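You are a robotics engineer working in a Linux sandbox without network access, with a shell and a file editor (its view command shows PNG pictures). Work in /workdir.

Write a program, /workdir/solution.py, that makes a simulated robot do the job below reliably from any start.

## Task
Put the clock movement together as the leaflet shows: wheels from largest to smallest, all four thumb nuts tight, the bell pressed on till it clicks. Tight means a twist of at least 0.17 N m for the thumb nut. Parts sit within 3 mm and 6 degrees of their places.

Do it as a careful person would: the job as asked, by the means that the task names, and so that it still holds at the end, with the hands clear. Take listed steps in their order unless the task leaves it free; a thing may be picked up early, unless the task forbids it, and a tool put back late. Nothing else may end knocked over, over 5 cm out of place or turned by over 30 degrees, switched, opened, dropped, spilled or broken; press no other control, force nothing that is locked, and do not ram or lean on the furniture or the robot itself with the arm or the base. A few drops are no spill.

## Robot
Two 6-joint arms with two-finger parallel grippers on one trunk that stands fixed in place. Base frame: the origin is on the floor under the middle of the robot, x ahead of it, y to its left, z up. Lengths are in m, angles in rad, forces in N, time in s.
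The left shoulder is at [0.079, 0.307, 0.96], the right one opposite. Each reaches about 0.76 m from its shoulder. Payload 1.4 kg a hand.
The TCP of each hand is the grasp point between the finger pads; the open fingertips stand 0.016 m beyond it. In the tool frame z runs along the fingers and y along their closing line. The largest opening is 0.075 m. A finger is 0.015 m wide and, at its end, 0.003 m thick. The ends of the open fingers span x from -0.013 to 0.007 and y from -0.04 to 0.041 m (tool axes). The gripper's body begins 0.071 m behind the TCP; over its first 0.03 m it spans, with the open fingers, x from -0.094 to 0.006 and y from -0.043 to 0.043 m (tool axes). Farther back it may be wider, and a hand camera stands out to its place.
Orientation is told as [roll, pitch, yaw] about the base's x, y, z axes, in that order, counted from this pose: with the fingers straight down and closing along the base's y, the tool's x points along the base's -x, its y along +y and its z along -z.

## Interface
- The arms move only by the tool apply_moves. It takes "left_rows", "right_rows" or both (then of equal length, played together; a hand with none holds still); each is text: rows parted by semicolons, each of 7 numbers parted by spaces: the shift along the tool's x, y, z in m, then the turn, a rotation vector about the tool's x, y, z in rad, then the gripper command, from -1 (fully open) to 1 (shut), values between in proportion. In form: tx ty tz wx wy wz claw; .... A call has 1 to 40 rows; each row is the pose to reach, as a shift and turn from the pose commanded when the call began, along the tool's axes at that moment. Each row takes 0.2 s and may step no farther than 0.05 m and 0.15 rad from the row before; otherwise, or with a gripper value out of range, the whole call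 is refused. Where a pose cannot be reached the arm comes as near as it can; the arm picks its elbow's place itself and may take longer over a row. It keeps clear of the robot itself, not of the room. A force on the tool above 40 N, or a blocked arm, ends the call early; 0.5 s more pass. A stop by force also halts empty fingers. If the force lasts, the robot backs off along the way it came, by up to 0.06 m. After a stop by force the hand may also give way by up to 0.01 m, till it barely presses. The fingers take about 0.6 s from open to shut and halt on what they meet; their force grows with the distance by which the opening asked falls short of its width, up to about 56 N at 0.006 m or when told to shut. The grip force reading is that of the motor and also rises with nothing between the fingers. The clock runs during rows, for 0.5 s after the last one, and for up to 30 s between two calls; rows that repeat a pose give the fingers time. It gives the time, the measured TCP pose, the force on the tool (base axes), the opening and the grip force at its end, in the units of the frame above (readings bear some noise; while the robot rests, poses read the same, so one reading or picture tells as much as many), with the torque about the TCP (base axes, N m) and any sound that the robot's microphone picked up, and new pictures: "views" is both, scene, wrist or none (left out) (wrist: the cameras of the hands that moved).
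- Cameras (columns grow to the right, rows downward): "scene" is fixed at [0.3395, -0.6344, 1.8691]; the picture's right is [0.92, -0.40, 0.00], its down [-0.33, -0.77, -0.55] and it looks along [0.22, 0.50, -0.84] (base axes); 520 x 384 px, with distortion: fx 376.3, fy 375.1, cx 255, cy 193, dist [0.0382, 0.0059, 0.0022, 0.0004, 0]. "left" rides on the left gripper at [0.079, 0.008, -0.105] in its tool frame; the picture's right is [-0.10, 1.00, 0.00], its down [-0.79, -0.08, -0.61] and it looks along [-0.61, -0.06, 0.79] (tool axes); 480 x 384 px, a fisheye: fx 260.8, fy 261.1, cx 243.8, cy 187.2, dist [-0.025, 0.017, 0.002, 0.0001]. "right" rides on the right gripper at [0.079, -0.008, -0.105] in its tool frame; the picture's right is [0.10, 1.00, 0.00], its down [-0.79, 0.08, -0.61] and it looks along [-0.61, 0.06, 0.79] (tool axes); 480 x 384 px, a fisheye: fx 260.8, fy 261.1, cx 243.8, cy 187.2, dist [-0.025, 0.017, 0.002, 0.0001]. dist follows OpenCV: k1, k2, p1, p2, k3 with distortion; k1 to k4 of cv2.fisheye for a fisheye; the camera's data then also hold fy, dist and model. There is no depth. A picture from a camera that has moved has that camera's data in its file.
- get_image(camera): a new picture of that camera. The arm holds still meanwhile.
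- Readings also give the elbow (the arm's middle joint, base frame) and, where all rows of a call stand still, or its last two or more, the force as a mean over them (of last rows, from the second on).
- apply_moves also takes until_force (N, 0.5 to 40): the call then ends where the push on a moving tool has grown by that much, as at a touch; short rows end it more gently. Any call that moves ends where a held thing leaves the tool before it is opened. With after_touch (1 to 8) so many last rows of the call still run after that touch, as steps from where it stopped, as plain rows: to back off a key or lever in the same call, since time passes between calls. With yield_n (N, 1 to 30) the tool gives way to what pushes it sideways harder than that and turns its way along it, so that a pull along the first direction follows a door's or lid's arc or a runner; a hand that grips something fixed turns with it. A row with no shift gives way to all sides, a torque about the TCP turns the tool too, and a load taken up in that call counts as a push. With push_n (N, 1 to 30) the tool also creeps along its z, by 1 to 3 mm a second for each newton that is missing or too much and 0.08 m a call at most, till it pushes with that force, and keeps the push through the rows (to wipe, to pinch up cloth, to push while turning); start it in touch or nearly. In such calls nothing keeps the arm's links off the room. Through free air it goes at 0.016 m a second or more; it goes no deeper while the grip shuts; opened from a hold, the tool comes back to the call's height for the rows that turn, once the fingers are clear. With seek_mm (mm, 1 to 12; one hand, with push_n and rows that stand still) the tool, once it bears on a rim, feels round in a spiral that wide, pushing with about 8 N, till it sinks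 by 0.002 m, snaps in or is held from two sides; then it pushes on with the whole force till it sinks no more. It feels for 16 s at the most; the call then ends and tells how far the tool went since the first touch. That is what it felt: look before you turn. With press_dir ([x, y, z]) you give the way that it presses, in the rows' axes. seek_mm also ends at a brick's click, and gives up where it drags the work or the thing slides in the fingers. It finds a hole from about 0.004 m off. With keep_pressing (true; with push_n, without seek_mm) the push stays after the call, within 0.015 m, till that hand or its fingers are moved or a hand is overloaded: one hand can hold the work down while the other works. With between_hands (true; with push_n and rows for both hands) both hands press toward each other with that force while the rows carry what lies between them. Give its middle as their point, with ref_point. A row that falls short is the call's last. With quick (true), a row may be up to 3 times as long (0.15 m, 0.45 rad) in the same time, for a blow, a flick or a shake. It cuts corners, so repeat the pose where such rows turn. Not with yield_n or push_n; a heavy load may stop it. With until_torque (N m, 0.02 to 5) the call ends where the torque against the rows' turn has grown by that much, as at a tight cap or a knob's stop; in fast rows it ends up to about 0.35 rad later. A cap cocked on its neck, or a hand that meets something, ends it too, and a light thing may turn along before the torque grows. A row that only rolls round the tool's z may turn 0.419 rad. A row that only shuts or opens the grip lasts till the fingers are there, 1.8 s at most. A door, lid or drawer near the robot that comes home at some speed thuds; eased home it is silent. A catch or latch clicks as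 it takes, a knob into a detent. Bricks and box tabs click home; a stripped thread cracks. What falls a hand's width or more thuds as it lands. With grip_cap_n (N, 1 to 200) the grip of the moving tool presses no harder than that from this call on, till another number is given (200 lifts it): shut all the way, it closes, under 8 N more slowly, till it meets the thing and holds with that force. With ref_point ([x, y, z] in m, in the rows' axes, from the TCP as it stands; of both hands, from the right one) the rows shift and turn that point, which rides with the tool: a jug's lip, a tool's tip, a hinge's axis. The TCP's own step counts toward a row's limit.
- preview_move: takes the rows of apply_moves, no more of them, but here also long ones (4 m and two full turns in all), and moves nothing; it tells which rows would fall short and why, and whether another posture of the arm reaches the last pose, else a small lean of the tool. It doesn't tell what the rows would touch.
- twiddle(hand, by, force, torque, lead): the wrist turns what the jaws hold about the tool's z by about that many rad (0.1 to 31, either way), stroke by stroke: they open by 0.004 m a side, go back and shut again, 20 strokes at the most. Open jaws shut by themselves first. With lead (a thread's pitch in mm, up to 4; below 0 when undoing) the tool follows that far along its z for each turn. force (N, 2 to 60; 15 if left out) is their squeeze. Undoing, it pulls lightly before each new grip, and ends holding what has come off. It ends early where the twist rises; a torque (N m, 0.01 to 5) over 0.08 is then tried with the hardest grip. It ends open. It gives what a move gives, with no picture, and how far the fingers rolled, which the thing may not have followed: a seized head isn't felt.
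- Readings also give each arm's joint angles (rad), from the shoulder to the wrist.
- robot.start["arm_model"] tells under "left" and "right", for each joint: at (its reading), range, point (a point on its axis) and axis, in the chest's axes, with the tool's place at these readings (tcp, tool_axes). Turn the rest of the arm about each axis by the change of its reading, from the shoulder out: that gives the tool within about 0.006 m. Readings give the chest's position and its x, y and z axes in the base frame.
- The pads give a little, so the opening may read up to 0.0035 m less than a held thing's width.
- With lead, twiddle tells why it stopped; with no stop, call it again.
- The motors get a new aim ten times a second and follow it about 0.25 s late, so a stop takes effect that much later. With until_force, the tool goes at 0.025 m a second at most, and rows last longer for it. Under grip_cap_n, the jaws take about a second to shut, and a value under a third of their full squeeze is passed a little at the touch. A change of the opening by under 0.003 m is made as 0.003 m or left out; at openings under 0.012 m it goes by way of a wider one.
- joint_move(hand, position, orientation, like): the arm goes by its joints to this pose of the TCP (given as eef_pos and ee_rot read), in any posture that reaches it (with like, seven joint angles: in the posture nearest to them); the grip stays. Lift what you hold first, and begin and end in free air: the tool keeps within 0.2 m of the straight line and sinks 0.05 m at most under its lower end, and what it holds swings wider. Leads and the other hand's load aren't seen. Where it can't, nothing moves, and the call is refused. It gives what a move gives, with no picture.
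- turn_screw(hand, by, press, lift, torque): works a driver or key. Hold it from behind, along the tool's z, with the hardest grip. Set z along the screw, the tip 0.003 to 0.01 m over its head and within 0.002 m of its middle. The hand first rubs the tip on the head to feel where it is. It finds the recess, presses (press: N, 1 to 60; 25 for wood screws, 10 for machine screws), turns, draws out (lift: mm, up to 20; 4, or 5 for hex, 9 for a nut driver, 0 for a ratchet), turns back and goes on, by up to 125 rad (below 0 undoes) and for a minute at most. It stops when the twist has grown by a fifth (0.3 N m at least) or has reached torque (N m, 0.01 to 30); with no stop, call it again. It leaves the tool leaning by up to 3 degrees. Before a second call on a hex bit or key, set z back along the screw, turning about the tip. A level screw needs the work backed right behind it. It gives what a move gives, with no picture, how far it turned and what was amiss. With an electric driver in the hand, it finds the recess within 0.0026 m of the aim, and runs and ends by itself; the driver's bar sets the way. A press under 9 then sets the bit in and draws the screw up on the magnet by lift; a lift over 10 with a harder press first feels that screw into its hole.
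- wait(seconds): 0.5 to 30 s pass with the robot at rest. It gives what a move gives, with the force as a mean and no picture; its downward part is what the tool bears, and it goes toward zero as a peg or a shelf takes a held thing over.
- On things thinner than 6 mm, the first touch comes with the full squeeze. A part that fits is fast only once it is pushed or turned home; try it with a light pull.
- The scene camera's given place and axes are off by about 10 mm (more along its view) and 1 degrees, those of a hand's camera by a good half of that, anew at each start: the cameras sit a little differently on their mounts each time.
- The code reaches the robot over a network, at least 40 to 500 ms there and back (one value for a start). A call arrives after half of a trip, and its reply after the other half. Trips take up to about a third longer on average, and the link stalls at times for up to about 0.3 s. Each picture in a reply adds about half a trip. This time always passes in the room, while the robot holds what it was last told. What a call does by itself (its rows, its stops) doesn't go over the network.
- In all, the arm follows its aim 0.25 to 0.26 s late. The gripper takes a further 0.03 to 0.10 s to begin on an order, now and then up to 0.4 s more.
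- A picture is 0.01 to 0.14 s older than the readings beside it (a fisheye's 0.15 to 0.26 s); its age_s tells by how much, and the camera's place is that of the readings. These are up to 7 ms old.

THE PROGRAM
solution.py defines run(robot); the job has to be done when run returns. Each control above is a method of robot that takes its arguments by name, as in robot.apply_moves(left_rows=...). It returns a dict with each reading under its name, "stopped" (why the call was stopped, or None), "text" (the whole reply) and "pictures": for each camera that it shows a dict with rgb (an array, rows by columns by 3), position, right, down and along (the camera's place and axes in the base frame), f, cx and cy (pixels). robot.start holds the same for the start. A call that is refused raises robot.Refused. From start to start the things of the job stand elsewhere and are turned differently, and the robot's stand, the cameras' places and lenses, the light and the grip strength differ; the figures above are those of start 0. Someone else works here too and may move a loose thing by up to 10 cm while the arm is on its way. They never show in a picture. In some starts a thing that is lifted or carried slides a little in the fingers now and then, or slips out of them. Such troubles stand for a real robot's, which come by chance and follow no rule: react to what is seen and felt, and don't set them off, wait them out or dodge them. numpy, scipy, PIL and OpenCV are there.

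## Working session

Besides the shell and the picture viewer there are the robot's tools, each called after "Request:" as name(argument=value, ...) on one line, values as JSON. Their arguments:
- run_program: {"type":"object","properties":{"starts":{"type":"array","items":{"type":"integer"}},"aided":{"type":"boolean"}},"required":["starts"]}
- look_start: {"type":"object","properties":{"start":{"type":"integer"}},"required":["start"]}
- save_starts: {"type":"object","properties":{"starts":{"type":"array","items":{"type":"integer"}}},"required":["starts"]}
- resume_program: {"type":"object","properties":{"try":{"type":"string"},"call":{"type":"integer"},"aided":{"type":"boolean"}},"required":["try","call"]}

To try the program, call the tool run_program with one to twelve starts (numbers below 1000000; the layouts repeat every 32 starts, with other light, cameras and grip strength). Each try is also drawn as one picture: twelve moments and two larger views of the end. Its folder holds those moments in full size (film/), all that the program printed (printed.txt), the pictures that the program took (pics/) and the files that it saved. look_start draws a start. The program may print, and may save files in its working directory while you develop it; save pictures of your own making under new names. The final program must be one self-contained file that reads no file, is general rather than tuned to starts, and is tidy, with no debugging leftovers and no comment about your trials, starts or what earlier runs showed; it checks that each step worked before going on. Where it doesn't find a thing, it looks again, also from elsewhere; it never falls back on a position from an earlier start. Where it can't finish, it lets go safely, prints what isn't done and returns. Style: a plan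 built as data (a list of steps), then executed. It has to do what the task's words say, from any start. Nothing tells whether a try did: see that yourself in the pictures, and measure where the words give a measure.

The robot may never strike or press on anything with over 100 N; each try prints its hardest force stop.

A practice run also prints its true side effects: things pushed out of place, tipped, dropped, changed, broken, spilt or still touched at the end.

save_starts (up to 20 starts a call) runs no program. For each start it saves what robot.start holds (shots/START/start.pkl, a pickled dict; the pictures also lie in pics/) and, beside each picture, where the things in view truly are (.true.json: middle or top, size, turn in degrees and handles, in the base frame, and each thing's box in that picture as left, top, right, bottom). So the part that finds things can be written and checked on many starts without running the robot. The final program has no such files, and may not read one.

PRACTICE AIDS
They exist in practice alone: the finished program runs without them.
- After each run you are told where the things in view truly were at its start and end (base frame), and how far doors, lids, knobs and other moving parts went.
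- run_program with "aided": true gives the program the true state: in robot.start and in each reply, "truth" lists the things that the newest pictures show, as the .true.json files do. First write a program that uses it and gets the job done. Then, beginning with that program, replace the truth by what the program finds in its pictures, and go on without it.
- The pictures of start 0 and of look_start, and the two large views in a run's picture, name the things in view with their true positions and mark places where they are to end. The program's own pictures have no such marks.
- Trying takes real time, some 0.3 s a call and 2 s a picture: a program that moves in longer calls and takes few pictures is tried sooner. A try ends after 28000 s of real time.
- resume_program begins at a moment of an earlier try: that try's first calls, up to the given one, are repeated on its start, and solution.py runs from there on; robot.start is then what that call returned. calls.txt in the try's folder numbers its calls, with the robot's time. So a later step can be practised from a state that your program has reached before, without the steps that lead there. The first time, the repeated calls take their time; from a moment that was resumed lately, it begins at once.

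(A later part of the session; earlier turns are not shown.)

```bash
cd /workdir; wc -l src/*; cat src/10_math.py src/20_shapes.py
```

```text
  124 src/10_math.py
  237 src/20_shapes.py
  186 src/30_vision.py
  156 src/40_belief.py
   80 src/45_sight.py
  182 src/50_arm.py
  117 src/55_find.py
  141 src/60_bench.py
  102 src/65_stance.py
  250 src/70_handle.py
  135 src/75_slide.py
  209 src/78_assemble.py
   59 src/80_plan.py
 1978 total
"""Puts the clock movement together.

The hand cameras fit outline models of the parts to their pictures. One Kalman filter holds the places of the parts
together with the errors of the arms' joint readings, so every move is aimed at what was last seen.
"""
import math
from dataclasses import dataclass, field
from functools import lru_cache
from itertools import groupby, takewhile

import cv2
import numpy as np
from scipy.spatial.transform import Rotation

MM = 0.001
DEG = math.pi / 180
BENCH = 0.76
UP = np.array([0.0, 0.0, 1.0])


class Trouble(Exception):
    """A step did not work."""


# ---------------------------------------------------------------- poses (4 x 4 matrices)

def spin(vector):
    return cv2.Rodrigues(np.asarray(vector, float))[0]


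def pose(place=(0, 0, 0), axes=None):
    out = np.eye(4)
    out[:3, 3] = place
    if axes is not None:
        out[:3, :3] = axes
    return out


def upright(x, y, z, yaw=0.0):
    return pose((x, y, z), spin(UP * yaw))


def inverse(a):
    return pose(-a[:3, :3].T @ a[:3, 3], a[:3, :3].T)


def nudged(a, step):
    """The pose after a shift and a turn along its own axes."""
    return a @ pose(step[:3], spin(step[3:]))


def step_between(a, b):
    turn = a[:3, :3].T @ b[:3, :3]
    sine = np.array([turn[2, 1] - turn[1, 2], turn[0, 2] - turn[2, 0], turn[1, 0] - turn[0, 1]]) / 2
    small = np.trace(turn) > 2.9999
    return np.r_[a[:3, :3].T @ (b[:3, 3] - a[:3, 3]), sine if small else Rotation.from_matrix(turn).as_rotvec()]


def shifted(a, by):
    return pose(a[:3, 3] + by, a[:3, :3])


def carried(a, points):
    return points @ a[:3, :3].T + a[:3, 3]


def yaw_of(a):
    return math.atan2(a[1, 0], a[0, 0])


def wrapped(angle, period=2 * math.pi):
    return (angle + period / 2) % period - period / 2


def unit(vectors):
    return vectors / (np.linalg.norm(vectors, axis=-1, keepdims=True) + 1e-12)


def spread(flat, height, lean, yaw):
    """Standard deviations of a pose, given in mm and degrees."""
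    return np.array([flat * MM, flat * MM, height * MM, lean * DEG, lean * DEG, yaw * DEG])


# ---------------------------------------------------------------- the arms' kinematics

DOWN = np.diag([-1.0, 1.0, -1.0])
SHOULDER = {'left': np.array([0.06, 0.3, 0.96]), 'right': np.array([0.06, -0.3, 0.96])}
JOINT_AXES = np.array([[0, 0, 1], [0, 1, 0], [0, 1, 0], [0, 1, 0], [1, 0, 0], [0, 0, 1]], float)
LINKS = np.array([[0.02, 0, 0], [0, 0, 0.264], [-0.06, 0, 0.245], [0, 0, 0.074], [0, 0, 0], [0.044, 0, 0.1663]])
JOINT_LOW = np.array([-2.58, -1.536, 0.035, -1.536, -1.536, -2.059])
JOINT_HIGH = np.array([2.58, 2.059, 3.054, 1.536, 1.536, 2.059])


def tool_pose(side, joints):
    place, axes = SHOULDER[side], np.eye(3)
    for angle, axis, link in zip(joints, JOINT_AXES, LINKS):
        axes = axes @ spin(axis * angle)
        place = place + axes @ link
    return pose(place, axes)


def joints_for(side, tool):
    """The joint angles for a tool pose, and the length by which the arm could stretch farther."""
    axes = tool[:3, :3]
    wrist = tool[:3, 3] - axes @ LINKS[5] - SHOULDER[side]
    swing = math.atan2(wrist[1], wrist[0])
    local = spin(-UP * swing) @ axes
    pitch = math.atan2(local[0, 2], local[2, 2]) % (2 * math.pi)
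    out = math.hypot(wrist[0], wrist[1]) - LINKS[0, 0] - LINKS[3, 2] * math.sin(pitch)
    rise = wrist[2] - LINKS[3, 2] * math.cos(pitch)
    upper, fore, span = LINKS[1, 2], math.hypot(LINKS[2, 0], LINKS[2, 2]), math.hypot(out, rise)
    bend = math.acos(min(1, max(-1, (span ** 2 - upper ** 2 - fore ** 2) / (2 * upper * fore))))
    shoulder = math.atan2(out, rise) - math.atan2(fore * math.sin(bend), upper + fore * math.cos(bend))
    elbow = bend + math.atan2(-LINKS[2, 0], LINKS[2, 2])
    joints = [swing, shoulder, elbow, pitch - shoulder - elbow, -math.asin(min(1, max(-1, local[1, 2]))),
              math.atan2(local[1, 0], local[1, 1])]
    return np.array(joints), upper + fore - span


def hand_pose(place, heading, tilt):
    """The tool at a place, its fingers closing level and leaning from straight down toward the heading."""
    return pose(place, spin(UP * heading) @ spin((0, -tilt, 0)) @ DOWN)


# ---------------------------------------------------------------- shapes of the things (mm, from the middle of the foot)

# How the inside of an edge differs from its outside, as weights on the logarithms of red, green and blue, and on yellowness.
DARK, SOOT, GREY, BLUE, BRASS, MIRROR, YELLOW, GREEN, COPPER, PALE, ANY = range(11)
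TONES = np.array([[-.5, -.4, -.1, 0], [-.9, 0, .25, 0], [-.8, 0, .9, 0], [0, -1, 1, 0], [.2, .7, -.8, 0], [.35, 1.15, -2, 0],
                  [0, 0, 0, 1], [-1, .7, .1, 0], [.4, -.4, -.6, 0], [-.2, .4, .3, 0]], np.float32)


@dataclass
class Edge:
    points: np.ndarray
    along: np.ndarray
    inward: np.ndarray
    tone: int
    weight: float = 1.0
    bulge: float = 0.0
    facing: int = 0
    drop: float = 0.0
    slack: float = 0.3


@dataclass
class Solid:
    """An upright cylinder (depth None) or box."""
    radius: float
    low: float
    high: float
    at: tuple = (0, 0)
    depth: float = None

    def beside(self, points):
        x, y = points[..., 0] / MM - self.at[0], points[..., 1] / MM - self.at[1]
        return (np.hypot(x, y) - self.radius if self.depth is None else np.maximum(abs(x) - self.radius, abs(y) - self.depth)) * MM

    def distance(self, points):
        return np.maximum(self.beside(points), np.maximum(self.low * MM - points[..., 2], points[..., 2] - self.high * MM))

    def hides(self, eye, points):
        start, way = points / MM - [*self.at, 0], (eye - points) / MM + 1e-9
        ends = [((self.low - start[:, 2]) / way[:, 2], (self.high - start[:, 2]) / way[:, 2])]
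        if self.depth is None:
            a, b = (way[:, :2] ** 2).sum(1), (way[:, :2] * start[:, :2]).sum(1)
            root = np.sqrt(np.maximum(0, b * b - a * ((start[:, :2] ** 2).sum(1) - self.radius ** 2)))
            ends.append(((-b - root) / a, (-b + root) / a))
        else:
            ends += [((-half - start[:, k]) / way[:, k], (half - start[:, k]) / way[:, k])
                     for k, half in enumerate((self.radius, self.depth))]
        enter, leave = np.min(ends, 1).max(0).clip(0), np.max(ends, 1).min(0).clip(None, 1)
        return (leave - enter) * np.linalg.norm(way, axis=1) > 1.0


class Drawers:
    """All that lies behind the plane x = 0, and upright ridges that cover the columns of knobs in front of it."""
    PITCH, KNOB_RADIUS, KNOB_LENGTH = 178, 16, 27

    def distance(self, points):
        x, y, _ = np.moveaxis(points / MM, -1, 0)
        return np.minimum(-x, np.maximum(abs(wrapped(y, self.PITCH)) - self.KNOB_RADIUS, -x - self.KNOB_LENGTH)) * MM

    @staticmethod
    def hides(_, points):
        return np.zeros(len(points), bool)


def ring(radius, z, tone, at=(0, 0), weight=1.0, hollow=False, facing=0):
    """A level circle; with facing 1 only the half toward the eye counts, with -1 only the other."""
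    count = int(np.clip(radius * 2.4, 8, 40))
    angles = np.arange(count) * 2 * math.pi / count
    out = np.c_[np.cos(angles), np.sin(angles), np.zeros(count)]
    return [Edge(out * radius + [*at, z], np.cross(UP, out) * 2 * math.pi * radius / count, out if hollow else -out, tone, weight,
                 facing=facing)]


def line(a, b, inward, tone, weight=1.0, bulge=0.0, pitch=6):
    a, b = np.array(a, float), np.array(b, float)
    count = max(1, round(np.linalg.norm(b - a) / pitch))
    points = a + (b - a) * ((np.arange(count) + 0.5) / count)[:, None]
    return [Edge(points, np.tile((b - a) / count, (count, 1)), np.tile(inward, (count, 1)), tone, weight, bulge)]


def oblong(half_x, half_y, z, tone, at=(0, 0), hollow=False, drop=0.0, slack=0.3):
    """A level rectangle; where its side face shows, the outline lies lower by the drop."""
    corners = np.array([[1, 1, 0], [-1, 1, 0], [-1, -1, 0], [1, -1, 0]]) * [half_x, half_y, 0] + [*at, z]
    sides = []
    for a, b in zip(corners, np.roll(corners, -1, 0)):
        way = unit(b - a)
        sides += line(a + 2 * way, b - 2 * way, np.cross(UP, way) * (-1 if hollow else 1), tone)
    return [Edge(*(np.vstack([getattr(side, name) for side in sides]) for name in ('points', 'along', 'inward')), tone, drop=drop, slack=slack)]


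def rod(radius, low, high, tone, at=(0, 0), weight=1.0):
    """The two outlines of an upright cylinder; where they lie depends on the view."""
    left, right = (line((*at, low), (*at, high), np.array([side, 0, 0]), tone, pitch=4.5)[0] for side in (1, -1))
    return [Edge(*(np.vstack([getattr(left, name), getattr(right, name)]) for name in ('points', 'along', 'inward')),
                 tone, weight, radius)]


def ball(radius, z, tone, at=(0, 0), weight=1.0):
    """The outline of a ball: a circle that faces the eye."""
    edge = ring(radius, z, tone)[0]
    return [Edge(np.tile([*at, z], (len(edge.points), 1)), edge.along, edge.inward, tone, weight, -radius)]


class Shape:
    """A fit counts if the share of the edges is in view, within the range, and if it reaches the score it needs."""

    def __init__(self, edges, solids, round_=True, needs=0.47, share=0.25, range_=None):
        self.edges, self.solids, self.round, self.needs, self.share = edges, solids, round_, needs, share
        self.range = range_ or (0.36 if round_ else 0.45)
        self.points, self.along = (np.vstack([getattr(edge, name) for edge in edges]) * MM for name in ('points', 'along'))
        self.inward = np.vstack([edge.inward for edge in edges]).astype(float)
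        self.group = np.concatenate([[k] * len(edge.points) for k, edge in enumerate(edges)])
        self.tone, self.weight, self.bulge, self.facing, self.drop = (
            np.array([getattr(edge, name) for edge in edges])[self.group] for name in ('tone', 'weight', 'bulge', 'facing', 'drop'))

    def seen_from(self, eye):
        """Points on the edges, the ways along and inward from them, and which of them are hidden by the thing itself."""
        along, inward = self.along.copy(), self.inward.copy()
        view = unit(eye - self.points)
        side = unit(np.cross(UP, view))
        over = np.cross(view, side)
        curved, balls = self.bulge != 0, self.bulge < 0
        inward[curved] = (side * inward[:, :1] + over * inward[:, 1:2])[curved]
        along[balls] = (side * along[:, :1] + over * along[:, 1:2])[balls]
        away = (inward * view).sum(1)
        points = self.points - (inward * abs(self.bulge)[:, None] + UP * (self.drop * (away < 0))[:, None]) * MM
        return points, along, inward, self.hides(eye, points) | (self.facing * away > 0)

    def hides(self, eye, points):
        return np.any([solid.hides(eye, points) for solid in self.solids] + [np.zeros(len(points), bool)], 0)

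    def distance(self, points):
        return np.min([solid.distance(points) for solid in self.solids], 0)


PLATE_TOP, PIN_TOP, STUD_TOP = 31, 64.5, 87
WHEEL_HEIGHT, HUB_RADIUS, PILLAR_HEIGHT, NUT_HEIGHT, NUT_RADIUS = 40, 7.1, 42, 14, 12.6
FRONT_SHEET, POST_TOP, POST_RADIUS, POST_PIN_TOP, BELL_HEIGHT = 3, 23, 6.5, 33, 28
FRONT_SEAT, FRONT_TOP, THREAD_START, BELL_SEAT = 73, 76, 82, 85
BAIZE, REST_HEIGHT = 8, 10
STUDS = [(60, 39), (-60, 39), (-60, -39), (60, -39)]
PINS = [(-35.9, -2), (-4.35, 10.6), (18.25, -9.7), (39.05, 6.5)]
WHEEL_PEGS = [(-28.1, 30.4), (-105.2, 30.4), (44.8, 30.4), (107.9, 30.4)]
PILLAR_PEGS = [(-85.1, -37.6), (-29.1, -37.6), (26.9, -37.6), (82.9, -37.6)]


def wheel(radius, z, tone, edges=(), solids=()):
    top = ring(HUB_RADIUS, WHEEL_HEIGHT, GREY) + ring(1.6, WHEEL_HEIGHT, DARK, weight=3)
    return Shape(top + ring(radius, z, tone) + list(edges),
                 [Solid(HUB_RADIUS - 1.2, 0, WHEEL_HEIGHT - 0.2), Solid(radius - 1, z - 3, z - 0.3), *solids])


def label(y, z):
    """A drawer's label, on the plane x = 0."""
    edge, stand = oblong(10, 15, 0, PALE)[0], np.array([[0, 0, 1], [0, 1, 0], [1, 0, 0]])
    return Edge(edge.points @ stand + [0, y, z], edge.along @ stand, edge.inward @ stand, PALE)


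def sheet(z):
    """The outlines of the front plate and of its two windows. The glint on their bevels shifts them in a picture."""
    windows = [edge for x in (-32.3, 32.3) for edge in oblong(24.7, 28.2, z, MIRROR, (x, 0), True, FRONT_SHEET, 0.8)]
    return oblong(72.5, 51.4, z, MIRROR, drop=FRONT_SHEET, slack=0.8) + windows


def stacked(shape, x, y, z):
    return [Solid(part.radius, part.low + z, part.high + z, (part.at[0] + x, part.at[1] + y), part.depth) for part in shape.solids]


FOOT = ring(6.4, 1.6, DARK, facing=1)
BACK_PLATE = Shape(
    oblong(72.3, 51.5, PLATE_TOP, BRASS)
    + [edge for at in STUDS for edge in rod(3.05, 75, 84, GREY, at, 1.5) + ring(3.05, 74.2, GREY, at, 0.7, facing=1)
       + ring(2.6, 87.7, GREY, at, 0.7, facing=-1) + rod(2.5, PLATE_TOP + 2, 72, ANY, at, 0.2)]
    + [edge for at in PINS for edge in ball(2.05, 65.1, GREY, at, 1.2)],
    [Solid(82, 0, 24, depth=60), Solid(71.8, 0, PLATE_TOP - 0.3, depth=51)]
    + [Solid(2.2, 0, STUD_TOP, at) for at in STUDS] + [Solid(1.2, 0, PIN_TOP - 2, at) for at in PINS], False)
FRONT_PLATE = Shape(
    sheet(FRONT_SHEET) + [edge for at in STUDS for edge in ring(2.9, FRONT_SHEET, DARK, at)]
    + rod(POST_RADIUS, FRONT_SHEET + 2, POST_TOP - 1, ANY, weight=0.4) + ball(2.5, 32.5, GREY),
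    [Solid(71.5, 0, FRONT_SHEET - 0.3, (0, y), 11) for y in (-39.7, 39.7)]
    + [Solid(6.5, 0, FRONT_SHEET - 0.3, (x, 0), 28) for x in (-65, 0, 65)]
    + [Solid(POST_RADIUS - 0.5, 0, POST_TOP), Solid(1.8, 0, POST_PIN_TOP - 3)], False)
TRAY = Shape(oblong(123.1, 54.7, BAIZE, GREEN), [Solid(130, 0, BAIZE - 0.3, depth=62)], False, 0.6)
REST = Shape([edge for x in (-35, 35) for edge in oblong(5, 56, REST_HEIGHT, PALE, (x, 0), drop=REST_HEIGHT)],
             [Solid(4.5, 0, REST_HEIGHT - 0.3, (x, 0), 56) for x in (-35, 35)] + [Solid(30, 0, 5, depth=6)], False)
CHEST = Shape([label(y, z) for y in np.arange(-2, 3) * Drawers.PITCH for z in (95, 209)], [Drawers()], False,
              share=0.12, range_=1.0)
WHEELS = [wheel(25.4, 4.6, BRASS, ring(21.7, 17.2, BRASS), [Solid(21.2, 0, 16.9)]),
          wheel(23, 20.1, BRASS, ring(15.6, 20.1, BRASS, hollow=True)),
          wheel(18.3, 23.1, BRASS, ring(12, 23.1, BRASS, hollow=True) + FOOT),
          wheel(13.2, 27.4, GREY, ring(8.7, 27.4, GREY, hollow=True, weight=0.5) + FOOT)]
PILLAR = Shape(ring(7.8, 42.3, BLUE, facing=-1) + ring(3.25, 41, DARK) + ring(7.6, 0.5, DARK, facing=1)
               + rod(5.7, 10, 14, DARK) + rod(6.6, 19, 23, DARK) + rod(5.7, 28, 32, DARK),
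               [Solid(5.3, 0, 40.5), Solid(7.2, 0, 3), Solid(7.2, 38, 40.5)])
NUT = Shape(ring(11.85, NUT_HEIGHT, GREY, facing=-1) + ring(11.85, 12.3, GREY, weight=0.7, facing=1)
            + ring(2.6, NUT_HEIGHT, DARK, weight=2.5), [Solid(NUT_RADIUS - 0.5, 0, NUT_HEIGHT - 0.2)], needs=0.42, range_=0.42)
BELL = Shape(ring(21.8, 0.7, COPPER) + ring(7.5, 25.4, ANY, weight=0.5), [Solid(21, 1, 4), Solid(17, 0, 10), Solid(6, 0, BELL_HEIGHT - 3.5)],
             range_=0.42)
MOVEMENT = Shape(
    oblong(72.3, 51.5, PLATE_TOP, BRASS) + sheet(FRONT_TOP) + ball(2.5, FRONT_SEAT + 32.5, GREY)
    + [edge for at in PINS for edge in ring(HUB_RADIUS, PLATE_TOP + WHEEL_HEIGHT, GREY, at)]
    + [edge for at in STUDS for edge in rod(3.05, 78, 85, GREY, at, 1.5) + ring(2.6, 87.7, GREY, at, 0.7, facing=-1)
       + rod(5.7, 41, 45, BLUE, at) + rod(6.6, 50, 54, BLUE, at) + ring(7.8, 31.5, BLUE, at, facing=1)],
    BACK_PLATE.solids + stacked(FRONT_PLATE, 0, 0, FRONT_SEAT) + [Solid(5.2, PLATE_TOP, FRONT_SEAT, at) for at in STUDS]
    + [solid for shape, at in zip(WHEELS, PINS) for solid in stacked(shape, *at, PLATE_TOP)], False, 0.42)

# A finger's outline in the tool frame, y counted from its pad: the back edge, the end, then the outer edge.
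FINGER = np.array([[-62.5, 3, -50], [-9.1, -0.2, 12.4], [5.3, 0.15, 16], [5.4, 2.85, 16], [6.2, 7.5, -12.1], [6.3, 23.4, -50]])
FINGER_PARTS = [np.vstack([FINGER[1:5], [[-30, 1, -12], [6.2, 0, -12]]]),
                np.vstack([FINGER[[0, 4, 5]], [[-30, 1, -12], [6.2, 0, -12], [6.3, 2, -62], [6.3, 24, -62]]])]


@lru_cache
def hand_points(opening):
    """Points on the fingers, on the gripper's body and round the camera, in the tool frame."""
    finger = []
    for z in (16, 12, 8, 4, 0, -5, -10, -16, -23, -31, -40, -50, -60):
        rear, thick = np.interp(z, (-60, 12.4, 16), (-71, -9.1, 3)), np.interp(z, (-60, -50, -12, 16), (24, 23.4, 7.5, 2.9))
        for part in np.linspace(0, 1, 3 + int((6 - rear) / 5)):
            finger += [(6 + (rear - 6) * part, y, z) for y in (0, thick + (3 - thick) * part)]
    finger = np.array(finger) + [0, opening / MM / 2, 0]
    body = [(x, y, z) for x in np.linspace(-94, 6, 8) for y in np.linspace(-43, 43, 7) for z in (-71, -115)]
    camera = [(79 + x, y, -105 + z) for x in (-22, 0, 22) for y in (-30, -10, 10, 30) for z in (-22, 0, 16)]
    return np.vstack([finger, finger * [1, -1, 1], body, camera]) * MM


def fingers(opening):
    edges = []
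    for side in (1, -1):
        corners = (FINGER + [0, opening / MM / 2, 0]) * [1, side, 1]
        parts = [(0.25, 0.95, (1, side, -1)), (0.1, 0.9, (0, side, -1)), (0.1, 0.9, (-1, 0, -1)),
                 (0.05, 0.95, (0, -side, 0)), (0.05, 0.75, (0, -side, 0))]
        for a, b, (first, last, inward) in zip(corners, corners[1:], parts):
            edges += line(a + (b - a) * first, a + (b - a) * last, unit(np.array(inward, float)), SOOT, pitch=4)
    return Shape(edges, [], False)
```

```bash
cd /workdir; cat src/30_vision.py src/40_belief.py
```

```text
# ---------------------------------------------------------------- fitting shapes to pictures

@dataclass
class Fit:
    """Where a shape lies in a camera's frame, and what its edges alone tell about a further step from there."""
    pose: np.ndarray
    information: np.ndarray
    pull: np.ndarray
    score: float
    shown: float
    detail: dict = field(default_factory=dict)
    good: bool = False


class Picture:
    EDGE = 0.03

    def __init__(self, data):
        self.focal, self.centre = np.array([data['f'], data['fy']]), np.array([data['cx'], data['cy']])
        self.bend = np.array(data['dist'])
        self.rgb = np.asarray(data['rgb'], np.float32)
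        self.size = np.array(self.rgb.shape[1::-1])
        soft = cv2.GaussianBlur(self.rgb, (0, 0), 0.6) + 0.2 * np.median(self.rgb[10:160].mean(2)) + 3
        yellow = 1.5 * (soft[..., 1] - soft[..., 2]) / cv2.GaussianBlur(soft.mean(2), (0, 0), 1.3)
        self.colours = np.dstack([np.log(soft), yellow]).astype(np.float32)
        self.blind = np.zeros(self.rgb.shape[:2], np.uint8)
        self.slopes = {}

    def pixels(self, points):
        radius = np.hypot(points[..., 0], points[..., 1]) + 1e-12
        angle = np.arctan2(radius, points[..., 2])
        scale = angle * np.polyval([*self.bend[::-1], 1], angle * angle) / radius
        return points[..., :2] * scale[..., None] * self.focal + self.centre

    def cover(self, points):
        """Marks the hull of these points as hidden."""
        hull = cv2.convexHull(self.pixels(points).clip(-2000, 2000).round().astype(np.int32))
        cv2.fillConvexPoly(self.blind, hull, 1)
        cv2.polylines(self.blind, [hull], True, 1, 4)

    def shows(self, pixels):
        inside = ((pixels > 3) & (pixels < self.size - 4)).all(-1)
        at = (pixels * inside[..., None]).round().astype(int)
        return inside & (self.blind[at[..., 1], at[..., 0]] == 0)

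    def slope(self, blur):
        """The gradient of the colours, by rows, columns, direction and colour."""
        if blur not in self.slopes:
            soft = cv2.GaussianBlur(self.colours, (0, 0), blur)
            self.slopes[blur] = np.stack([cv2.Sobel(soft, cv2.CV_32F, *order) for order in ((1, 0), (0, 1))], 2) * (blur + 1) / 16
        return self.slopes[blur]

    @staticmethod
    def toned(rise, tones):
        signed = (rise * TONES[np.minimum(tones, ANY - 1)]).sum(-1)
        return np.where(tones == ANY, np.linalg.norm(rise[..., :3], axis=-1) * 0.5, signed)

    def trace(self, shape, at, screens):
        """The shape's edges in the picture: where they are, how they run and how a step of the shape moves them."""
        eye = inverse(at)[:3, 3]
        points, along, inward, hidden = shape.seen_from(eye)
        seen = carried(at, points)
        for other, place in screens:
            local = inverse(place)
            hidden |= other.hides(local[:3, 3], carried(local, seen))
        pixels = self.pixels(seen)
        moves = np.stack([(self.pixels(seen + 1e-5 * axis) - pixels) / 1e-5 for axis in at[:3, :3].T], -1)
        along = np.einsum('nij,nj->ni', moves, along)
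        normal = unit(along[:, ::-1] * [1, -1])
        normal *= np.sign(np.einsum('ni,nij,nj->n', normal, moves, inward))[:, None]
        moves = np.concatenate([moves, np.cross(points[:, None], moves)], -1)
        weight = shape.weight * (~hidden & self.shows(pixels)) * np.minimum(1, np.linalg.norm(along, axis=1) / 2 + 0.3)
        return pixels, along, normal, moves, weight

    def edges_near(self, pixels, along, normal, tones, reach):
        """For each point the way along its normal to the best edge of its tone, and that edge's strength."""
        ways = np.arange(-reach - 1.5, reach + 1.6, 0.5)
        grid = (pixels[:, None, None] + np.linspace(-0.4, 0.4, 5)[:, None, None] * along[:, None, None]
                + ways[:, None] * normal[:, None, None]).reshape(-1, len(ways), 2).astype(np.float32)
        values = cv2.remap(self.colours, grid, None, cv2.INTER_CUBIC, borderMode=cv2.BORDER_REPLICATE)
        values = values.reshape(len(pixels), 5, len(ways), -1).mean(1)
        rise, ways = self.toned(values[:, 4:] - values[:, :-4], tones[:, None]) / 2, ways[2:-2]
        before, here, after = rise[:, :-2], rise[:, 1:-1], rise[:, 2:]
        worth = np.where((here >= before) & (here > after), here, 0).clip(0) * np.exp(-(ways[1:-1] / reach) ** 2)
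        best = (np.arange(len(pixels)), worth.argmax(1))
        fine = (before[best] - after[best]) / np.minimum(before[best] - 2 * here[best] + after[best], -1e-6) / 4
        return ways[1:-1][best[1]] + fine.clip(-0.25, 0.25), np.where(worth[best] > 0, here[best], 0)

    def guesses(self, shape, at, covariance, screens):
        """The steps, among many that the covariance allows, after which the shape lies best on edges."""
        pixels, _, normal, moves, weight = self.trace(shape, at, screens)
        use = np.flatnonzero(weight > 0)
        if len(use) < 6:
            return [np.zeros(6)]
        use = use[::max(1, len(use) // 70)]
        root = np.linalg.cholesky(covariance)
        across = np.einsum('ni,nij->nj', normal[use], moves[use]) @ root
        _, sizes, axes = np.linalg.svd(across / math.sqrt(len(use)), full_matrices=False)
        if sizes[0] < 0.7:
            return [np.zeros(6)]
        blur = 1.0 if sizes[0] < 4 or shape.round else 2.0
        while True:
            ticks = [np.arange(-count, count + 1) * blur / size for size in sizes[:4] for count in [int(3 * size / blur)]]
            if np.prod([len(tick) for tick in ticks]) < 30000:
                break
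            blur += 0.5
        tries = np.stack(np.meshgrid(*ticks), -1).reshape(-1, 4)
        tries = tries[(tries ** 2).sum(1) < 11]
        steps = tries @ axes[:4] @ root.T
        where = (pixels[use] + np.einsum('nij,kj->kni', moves[use], steps)).round().astype(int).clip(0, self.size - 1)
        rise = np.einsum('knic,ni->knc', self.slope(blur)[where[..., 1], where[..., 0]], normal[use].astype(np.float32))
        strength = self.toned(rise, shape.tone[use]).clip(0) * (self.blind[where[..., 1], where[..., 0]] == 0)
        scores = (strength / (strength + 1.5 * self.EDGE)) @ weight[use] / weight[use].sum() - 0.004 * (tries ** 2).sum(1)
        found = []
        while len(found) < 4 and scores.max() > (0.75 * found[0][0] if found else -1):
            best = scores.argmax()
            found.append((scores[best], steps[best]))
            scores[np.linalg.norm((tries - tries[best]) * sizes[:4], axis=1) < 2.5 * blur] = -2
        return [step for _, step in found]

    def refine(self, shape, expected, covariance, step, screens, reaches):
        groups = np.eye(len(shape.edges))[shape.group]
        belief = np.diag(np.r_[np.zeros(6), [edge.slack ** -2 for edge in shape.edges]])
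        prior = np.linalg.inv(covariance)
        for reach in reaches:
            at = nudged(expected, step)
            pixels, along, normal, moves, weight = self.trace(shape, at, screens)
            way, strength = self.edges_near(pixels, along, normal, shape.tone, reach)
            sure = strength ** 2 / (strength ** 2 + self.EDGE ** 2)
            rows = np.hstack([np.einsum('ni,nij->nj', normal, moves), groups])
            miss = way
            for _ in range(3):
                trust = 2.5 * weight * sure / (1 + (miss / (reach / 3)) ** 2)
                information, pull = rows.T @ (rows * trust[:, None]) + belief, rows.T @ (trust * way)
                whole = information.copy()
                whole[:6, :6] += prior
                change = np.linalg.solve(whole, pull - np.r_[prior @ step, np.zeros(len(shape.edges))])
                miss = way - rows @ change
            step = step + change[:6]
        coupling = information[:6, 6:] @ np.linalg.inv(information[6:, 6:])
        agrees = sure * np.exp(-(miss / 1.0) ** 2)
        return Fit(at, information[:6, :6] - coupling @ information[6:, :6], pull[:6] - coupling @ pull[6:],
                   (agrees @ weight) / (weight.sum() + 2), weight.sum() / shape.weight.sum(),
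                   dict(pixels=pixels, normal=normal, moves=moves, weight=weight, way=way, trust=trust, agrees=agrees,
                        surprise=step @ prior @ step))

    def fit(self, shape, expected, covariance, screens=()):
        covariance = covariance + np.eye(6) * 1e-10
        reaches = (3, 2, 2) if shape.round else (6, 4, 3, 2, 2)
        fits = [self.refine(shape, expected, covariance, step, screens, reaches)
                for step in self.guesses(shape, expected, covariance, screens)]
        return max(fits, key=lambda fit: fit.score - 0.004 * fit.detail['surprise'])

    def level_edges(self, camera, grid, tone):
        """On a level grid of points: the way in which the tone rises, of length near 1 at an edge, and what is in view."""
        pixels = self.pixels(carried(inverse(camera), grid)).astype(np.float32)
        shown = self.shows(pixels).astype(np.float32)
        level = cv2.GaussianBlur(cv2.remap(self.colours, pixels, None, cv2.INTER_LINEAR) @ TONES[tone], (0, 0), 0.8)
        rise = np.dstack(np.gradient(level))
        return np.dstack([rise / (np.linalg.norm(rise, axis=2, keepdims=True) + self.EDGE), np.ones_like(shown)]) * shown[..., None]

    def scan(self, camera, shape, middle, reach, count):
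        """Upright poses round a middle at which the shape's level edges lie best on edges, each with its score."""
        pitch = (1.5 if shape.round else 3.5) * MM
        use = np.flatnonzero((shape.bulge == 0) & (shape.tone != ANY) & (shape.facing == 0))
        border, size = int(np.linalg.norm(shape.points[use, :2], axis=1).max() / pitch) + 2, int(reach / pitch)
        ticks = np.arange(-size - border, size + border + 1) * pitch
        grid = np.dstack([*np.meshgrid(ticks, ticks, indexing='ij'), np.zeros((len(ticks),) * 2)]) + middle
        kinds = list(zip(shape.points[use, 2], shape.tone[use]))
        edges = {(z, tone): self.level_edges(camera, grid + UP * z, tone).astype(np.float32) for z, tone in set(kinds)}
        yaws, scores = [0.0] if shape.round else np.arange(0, math.pi, 3 * pitch / (border * pitch) / 2), []
        for yaw in yaws:
            cells, inward = (shape.points[use] @ spin(UP * yaw).T / pitch).round().astype(int) + border, shape.inward[use] @ spin(UP * yaw).T
            total = np.zeros((2 * size + 1, 2 * size + 1, 2), np.float32)
            for kind, (row, column, _), way, weight in zip(kinds, cells, inward, shape.weight[use]):
                total += cv2.transform(edges[kind][row:row + len(total), column:column + len(total)],
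                                       weight * np.array([[way[0], way[1], 0], [0, 0, 1]]))
            scores.append(total[..., 0] / np.maximum(total[..., 1], 0.75 * shape.weight[use].sum()))
        best, turn, found = np.max(scores, 0), np.argmax(scores, 0), []
        for _ in range(count):
            row, column = np.unravel_index(best.argmax(), best.shape)
            found.append((best[row, column], upright(*grid[row + border, column + border], yaws[turn[row, column]])))
            cv2.circle(best, (int(column), int(row)), 6, -1, -1)
        return found


# ---------------------------------------------------------------- what is known, and how well

class Unknown:
    """A pose, or six joint offsets, that the filter estimates."""

    def __init__(self, value, slot):
        self.value, self.slot = value, slot

    def moved(self, start, step):
        self.value = start + step if start.ndim == 1 else nudged(start, step)


class Filter:
    def __init__(self):
        self.unknowns, self.covariance = [], np.zeros((0, 0))

    def add(self, value, sigma):
        size = len(self.covariance)
        self.unknowns.append(Unknown(value, slice(size, size + 6)))
        self.covariance = np.pad(self.covariance, (0, 6))
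        self.loosen(self.unknowns[-1], sigma)
        return self.unknowns[-1]

    def loosen(self, unknown, sigma):
        self.covariance[unknown.slot, unknown.slot] += np.diag(sigma ** 2) if sigma.ndim == 1 else sigma

    def reset(self, unknown, value, sigma):
        unknown.value = value
        self.covariance[unknown.slot] = self.covariance[:, unknown.slot] = 0
        self.loosen(unknown, sigma)

    def state(self):
        return [unknown.value for unknown in self.unknowns], self.covariance.copy()

    def restore(self, state):
        self.covariance = state[1].copy()
        for unknown, value in zip(self.unknowns, state[0]):
            unknown.value = value

    def linearise(self, predict, unknowns):
        expected, slopes = predict(), np.zeros((6, len(self.covariance)))
        for unknown in unknowns:
            value = unknown.value
            for k, step in enumerate(np.eye(6) * 1e-5):
                unknown.moved(value, step)
                slopes[:, unknown.slot.start + k] = step_between(expected, predict()) / 1e-5
            unknown.value = value
        return expected, slopes

    def expect(self, predict, unknowns):
        expected, slopes = self.linearise(predict, unknowns)
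        return expected, slopes @ self.covariance @ slopes.T

    def absorb(self, predict, unknowns, fit):
        starts, change = [unknown.value for unknown in self.unknowns], np.zeros(len(self.covariance))
        for _ in range(3):
            expected, slopes = self.linearise(predict, unknowns)
            shared = self.covariance @ slopes.T
            gain = shared @ np.linalg.inv(np.eye(6) + fit.information @ slopes @ shared)
            before, change = change, gain @ (fit.pull + fit.information @ (step_between(expected, fit.pose) + slopes @ change))
            for unknown, start in zip(self.unknowns, starts):
                unknown.moved(start, change[unknown.slot])
            if abs(change - before).max() < 0.005:
                break
        self.covariance -= gain @ fit.information @ shared.T
        self.covariance = (self.covariance + self.covariance.T) / 2


class Thing:
    """A part; its place is counted from what bears it: another thing, an arm, or (None) the base frame."""

    def __init__(self, belief, name, shape, pinch=0.0, width=0.0):
        """The fingertips take it at the height pinch, where it has that width."""
        self.belief, self.name, self.shape, self.pinch, self.width = belief, name, shape, pinch * MM, width * MM
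        self.local, self.bearer, self.found = belief.add(np.eye(4), np.zeros(6)), None, False

    def put(self, bearer, local, sigma):
        self.bearer, self.found = bearer, True
        self.belief.reset(self.local, local, sigma)

    def lose(self):
        self.put(None, upright(*self.place[:2], BENCH), np.zeros(6))
        self.found = False

    def doubt(self, flat, height, lean, yaw):
        return spread(flat, height, lean, 0.01 if self.shape.round else yaw)

    @property
    def known(self):
        return self.found and (self.bearer.known if isinstance(self.bearer, Thing) else True)

    @property
    def pose(self):
        return self.bearer.pose @ self.local.value if self.bearer else self.local.value

    @property
    def place(self):
        return self.pose[:3, 3]

    @property
    def unknowns(self):
        return [self.local] + (self.bearer.unknowns if self.bearer else [])


class Limb:
    """Where a tool and its camera truly are, given the joint readings."""
    PLAY = spread(0.9, 0.9, 0.25, 0.25)

    def __init__(self, belief, side, reply):
        self.belief, self.side = belief, side
        self.offsets = belief.add(np.zeros(6), np.array([0.7, 1.2, 1.4, 2.3, 1.8, 2.5]) * DEG)
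        self.play = belief.add(np.eye(4), self.PLAY)
        self.read(reply)
        data = reply['pictures'][side]
        left, _, right = np.linalg.svd(np.array([data['right'], data['down'], data['along']]).T)
        self.mount = belief.add(inverse(tool_pose(side, self.joints)) @ pose(data['position'], left @ right), spread(4, 9, 0.5, 0.5))

    def read(self, reply):
        axes = Rotation.from_euler('xyz', reply[self.side + '_ee_rot']).as_matrix() @ DOWN
        self.joints = joints_for(self.side, pose(reply[self.side + '_eef_pos'], axes))[0]
        self.reply, self.opening = reply, reply[self.side + '_opening']

    @property
    def pose(self):
        return tool_pose(self.side, self.joints + self.offsets.value) @ self.play.value

    @property
    def unknowns(self):
        return [self.offsets, self.play]

    @property
    def camera(self):
        return self.pose @ self.mount.value

    def fit_mount(self, data):
        """Finds the camera's place on the hand from the outline of the fingers."""
        question = (lambda: inverse(self.mount.value), [self.mount])
        fit = Picture(data).fit(fingers(self.opening), *self.belief.expect(*question))
        if fit.score > 0.55:
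            self.belief.absorb(*question, fit)
        return fit.score > 0.55

    def picture(self, data):
        """A new picture, with the hand blanked out."""
        picture, to_camera = Picture(data), inverse(self.mount.value)
        for side in (1, -1):
            for part in FINGER_PARTS:
                picture.cover(carried(to_camera, (part * MM + [0, self.opening / 2, 0]) * [1, side, 1]))
        picture.blind[295:] = 1
        return picture

    def question(self, thing):
        """The thing's pose in this camera, and the unknowns on which it depends."""
        return lambda: inverse(self.camera) @ thing.pose, list(dict.fromkeys([self.mount, *self.unknowns, *thing.unknowns]))
```

```bash
cd /workdir; cat src/45_sight.py src/50_arm.py
```

```text
class Look:
    """One picture of one hand, used to update what is known."""

    def __init__(self, limb, things):
        self.limb, self.belief, self.things, self.joints = limb, limb.belief, things, limb.joints
        self.picture = limb.picture(limb.reply['pictures'][limb.side])
        self.fits, self.later = {}, None
        self.belief.loosen(limb.offsets, np.full(6, 0.03 * DEG))
        self.belief.reset(limb.play, np.eye(4), limb.PLAY)

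    def __enter__(self):
        """Takes the limb back to where it was for this picture; the joints' play is found anew with each."""
        self.later, self.limb.joints = self.limb.joints, self.joints
        self.belief.reset(self.limb.play, np.eye(4), self.limb.PLAY)
        return self

    def __exit__(self, *_):
        self.limb.joints = self.later
        self.belief.reset(self.limb.play, np.eye(4), self.limb.PLAY)

    def screens(self, thing):
        """The other things that may stand between the camera and this one."""
        camera, far = self.limb.camera, self.distance(thing)
        return [(other.shape, inverse(camera) @ other.pose) for other in self.things
                if other is not thing and other.known and self.distance(other) < far + 0.1
                and np.linalg.norm(other.place - thing.place) < 0.25]

    def distance(self, thing):
        return np.linalg.norm(thing.place - self.limb.camera[:3, 3])

    def shown(self, thing):
        """The share of the thing's edges that the picture should show."""
        if not thing.known or self.distance(thing) > thing.shape.range:
            return 0
        at = inverse(self.limb.camera) @ thing.pose
        return self.picture.trace(thing.shape, at, self.screens(thing))[-1].sum() / thing.shape.weight.sum() * (at[2, 3] > 0.02)

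    def try_fit(self, thing, doubt=None):
        expected, covariance = self.belief.expect(*self.limb.question(thing))
        if doubt is not None:
            covariance = covariance + (np.diag(doubt ** 2) if doubt.ndim == 1 else doubt)
        fit = self.picture.fit(thing.shape, expected, covariance, self.screens(thing))
        vague = math.sqrt(covariance[0, 0] + covariance[1, 1]) > 4 * MM
        fit.good = fit.score > thing.shape.needs + 0.07 * vague and fit.shown > thing.shape.share * (1 + vague)
        return fit

    def see(self, thing, doubt=None):
        """Finds the thing where it is expected or, failing that, within the doubt; tells whether it did."""
        self.fits.pop(thing, None)
        if self.shown(thing) < thing.shape.share:
            return False
        fit = self.try_fit(thing)
        if doubt is not None and fit.score < thing.shape.needs + 0.15:
            other = self.try_fit(thing, np.hypot(doubt, spread(2, 3, 1.5, 1) * (not thing.shape.round)))
            if other.good and other.score > fit.score + 0.06:
                fit = other
                self.belief.loosen(thing.local, doubt)
                if not thing.shape.round:
                    self.belief.loosen(self.limb.offsets, np.full(6, 0.5 * DEG))
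        self.fits[thing] = fit
        if fit.good:
            self.belief.absorb(*self.limb.question(thing), fit)
        return fit.good

    def see_held(self, thing, anew):
        """Finds how the thing sits in the fingers: anew, or where it has plainly slid along their pads or swung between them."""
        closing = thing.local.value[1, :3]
        slide = np.diag(thing.doubt(0.3, 2, 0.3, 2) ** 2)
        for way in np.r_[np.cross(closing, UP) * 0.7 * MM, 0, 0, 0], np.r_[np.cross(UP * thing.pinch, closing), closing] * 3 * DEG:
            slide = slide + np.outer(way, way)
        self.fits[thing], other = self.try_fit(thing), self.try_fit(thing, slide)
        if other.score > 0.35 and (anew or other.score > self.fits[thing].score + 0.1):
            self.fits[thing] = other
            self.belief.loosen(thing.local, slide / 4 if anew else slide)
            self.belief.absorb(*self.limb.question(thing), other)

    def saw(self, thing):
        return thing in self.fits and self.fits[thing].good


# ---------------------------------------------------------------- moving an arm

PINCH = np.array([-1.5, 0, 11.5]) * MM


def pinching(place, heading, tilt):
    """The tool pose that has the spot between the fingertips at this place."""
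    return hand_pose(place, heading, tilt) @ pose(-PINCH)


def between(a, b, part):
    turn = Rotation.from_matrix(b[:3, :3] @ a[:3, :3].T).as_rotvec()
    return pose(a[:3, 3] + (b[:3, 3] - a[:3, 3]) * part, spin(turn * part) @ a[:3, :3])


def straight(a, b, stride=0.02):
    step = step_between(a, b)
    count = max(1, math.ceil(np.linalg.norm(step[:3]) / stride), math.ceil(np.linalg.norm(step[3:]) / 0.13))
    return [between(a, b, (k + 1) / count) for k in range(count)]


class Arm(Limb):
    """Moves are lists of joint angles as the robot reads them; tool poses are true ones."""
    TREMOR = np.array([11, 25, -25, 20, 20, 20]) / 1000
    WRIST_TREMOR = np.array([0, 0, 0, 17, 19, 17]) / 1000
    STIFFNESS = np.array([75, 78, 70, 10.5, 9, 4.5])

    def __init__(self, robot, belief, side):
        super().__init__(belief, side, robot.start)
        self.robot, self.claw, self.held, self.parked, self.synced = robot, -1.0, None, False, False
        self.aim, self.sag, self.sag_gain = self.joints, np.zeros(6), 1.0
        self.studied, self.sounds = False, []

    @property
    def force(self):
        return np.array(self.reply[self.side + '_contact_force'])

    @property
    def twist(self):
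        """How hard the held thing resists a clockwise turn about the upright through the pinch."""
        lever = -self.pose[:3, :3] @ PINCH
        return self.reply[self.side + '_ft_torque'][2] + np.cross(lever, self.force)[2]

    @property
    def heading(self):
        return math.atan2(-self.pose[0, 1], self.pose[1, 1])

    @property
    def pinch(self):
        return carried(self.pose, PINCH)

    @property
    def aimed(self):
        """Where the present aim would take the tool in free air."""
        return self.pose_at(self.aim - self.sag)

    def distance_to(self, place):
        return np.linalg.norm((place - SHOULDER[self.side])[:2])

    def heading_to(self, place):
        return math.atan2(place[1] - SHOULDER[self.side][1], place[0] - SHOULDER[self.side][0])

    def pose_at(self, joints):
        return tool_pose(self.side, joints + self.offsets.value) @ self.play.value

    def joints_at(self, tool):
        return joints_for(self.side, tool @ inverse(self.play.value))[0] - self.offsets.value

    def aim_at(self, tool):
        return self.joints_at(tool) + self.sag

    def room(self, tool):
        """By how much the pose is within reach, in rad of the joint that is nearest to its end."""
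        joints, spare = joints_for(self.side, tool)
        read = joints - self.offsets.value
        return min((read - JOINT_LOW).min(), (JOINT_HIGH - read).min(), read[2] - 0.58, spare * 30)

    def set_opening(self, opening):
        self.claw = float(np.clip(1 - opening / 0.0375, -1, 1))

    def send(self, aims, look=False, **options):
        """Plays the aims in as many calls as it takes; tells whether they ran to their end."""
        while aims:
            part, aims, start = aims[:40], aims[40:], tool_pose(self.side, self.aim)
            steps = [step_between(start, tool_pose(self.side, aim)) for aim in part]
            rows = ';'.join(' '.join(f'{value:.6f}' for value in (*step, self.claw)) for step in steps)
            views = 'wrist' if look and not aims else 'none'
            self.read(self.robot.apply_moves(**{self.side + '_rows': rows}, views=views, **options))
            self.aim, self.parked = part[-1], False
            self.sounds.append(str(self.reply.get('heard') or ''))
            if self.reply['stopped']:
                self.aim, self.sag_gain, self.synced = self.joints + self.sag, 1.0, False
                return False
        return True

    def move(self, aims, look=False, **options):
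        if not self.send(aims, look, **options):
            raise Trouble(f'the {self.side} arm was stopped ({self.reply["stopped"]})')

    def pause(self, rows, look=False):
        self.move([self.aim] * rows, look)

    def sync(self):
        """In free air: after a stop the robot's own aim is unknown, and a move by the joints sets it anew."""
        tool = tool_pose(self.side, self.joints + self.sag)
        self.aim, self.sag_gain = self.joints + self.sag, 1.0
        self.read(self.robot.joint_move(hand=self.side, position=list(tool[:3, 3]), like=self.reply[self.side + '_joint angles'],
                                        orientation=list(Rotation.from_matrix(tool[:3, :3] @ DOWN).as_euler('xyz'))))
        self.synced = True

    def sweep(self, start, end, stride=0.035):
        count = 1
        while True:
            aims = [start + (end - start) * k / count for k in range(count + 1)]
            tools = [tool_pose(self.side, aim) for aim in aims]
            steps = np.array([step_between(a, b) for a, b in zip(tools, tools[1:])])
            excess = max(np.linalg.norm(steps[:, :3], axis=1).max() / stride, np.linalg.norm(steps[:, 3:], axis=1).max() / 0.12)
            if excess <= 1:
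                return aims[1:]
            count = max(count + 1, int(count * excess))

    def through(self, tools, stride=0.035):
        """Aims that lead from the present one through these poses."""
        aims = [self.aim]
        for tool in tools:
            aims += self.sweep(aims[-1], self.aim_at(tool), stride)
        return aims[1:]

    def line(self, tool, stride=0.02):
        return self.through(straight(self.aimed, tool, stride))

    def raised(self, tool, height):
        """The pose lifted to a height, and drawn toward the shoulder as far as the reach asks."""
        tool = shifted(tool, UP * max(0, height - tool[2, 3]))
        inward = unit((SHOULDER[self.side] - tool[:3, 3]) * [1, 1, 0])
        for _ in range(60):
            if self.joints_at(tool)[2] > 0.66:
                break
            tool = shifted(tool, inward * 0.003)
        return tool

    def lift(self, by, look=False):
        self.sag_gain = 1.0
        self.move(self.line(self.raised(self.pose, self.pose[2, 3] + by), 0.008), look)

    @staticmethod
    def tremor(aim, size, count=8):
        """A fading tremor frees the joints from their friction, so that they come to rest on their aim."""
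        return [aim + size * (1 - k / count) * (-1) ** k for k in range(count + 1)]

    def settle(self, aims, look=True):
        self.move(aims + self.tremor(aims[-1], self.TREMOR), look)
        self.sag = self.sag + self.sag_gain * (self.aim - self.joints - self.sag)
        self.sag_gain = max(0.35, self.sag_gain / 2)

    def trim(self, change, look=False):
        """Turns the wrist's joints by a little while friction holds the others."""
        aim = np.r_[self.aim[:3], (self.joints + self.sag + change)[3:]]
        self.move(self.tremor(aim, self.WRIST_TREMOR, 6), look)

    def nod(self, angle, look=False):
        """Lowers the tool by the shoulder alone: on that arc the other joints' friction cannot lead it astray."""
        aims = self.sweep(self.aim, self.aim + [0, angle, 0, 0, 0, 0], 0.003)
        self.move(aims + aims[-1:] * 2, look)

    def bias(self, force):
        """How far the soft joints' aims have to lie off for the fingertips to push with this force."""
        slopes = [(carried(self.pose_at(self.joints + step), PINCH) - self.pinch) / 1e-4 for step in np.eye(6) * 1e-4]
        return np.array(slopes) @ force / self.STIFFNESS

    def relax(self):
        self.move(self.sweep(self.aim, self.joints + self.sag, 0.01))

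    def shut(self, look=False):
        self.claw = 1.0
        self.pause(5, look)

    def open(self, opening):
        self.set_opening(opening)
        self.pause(3)
```

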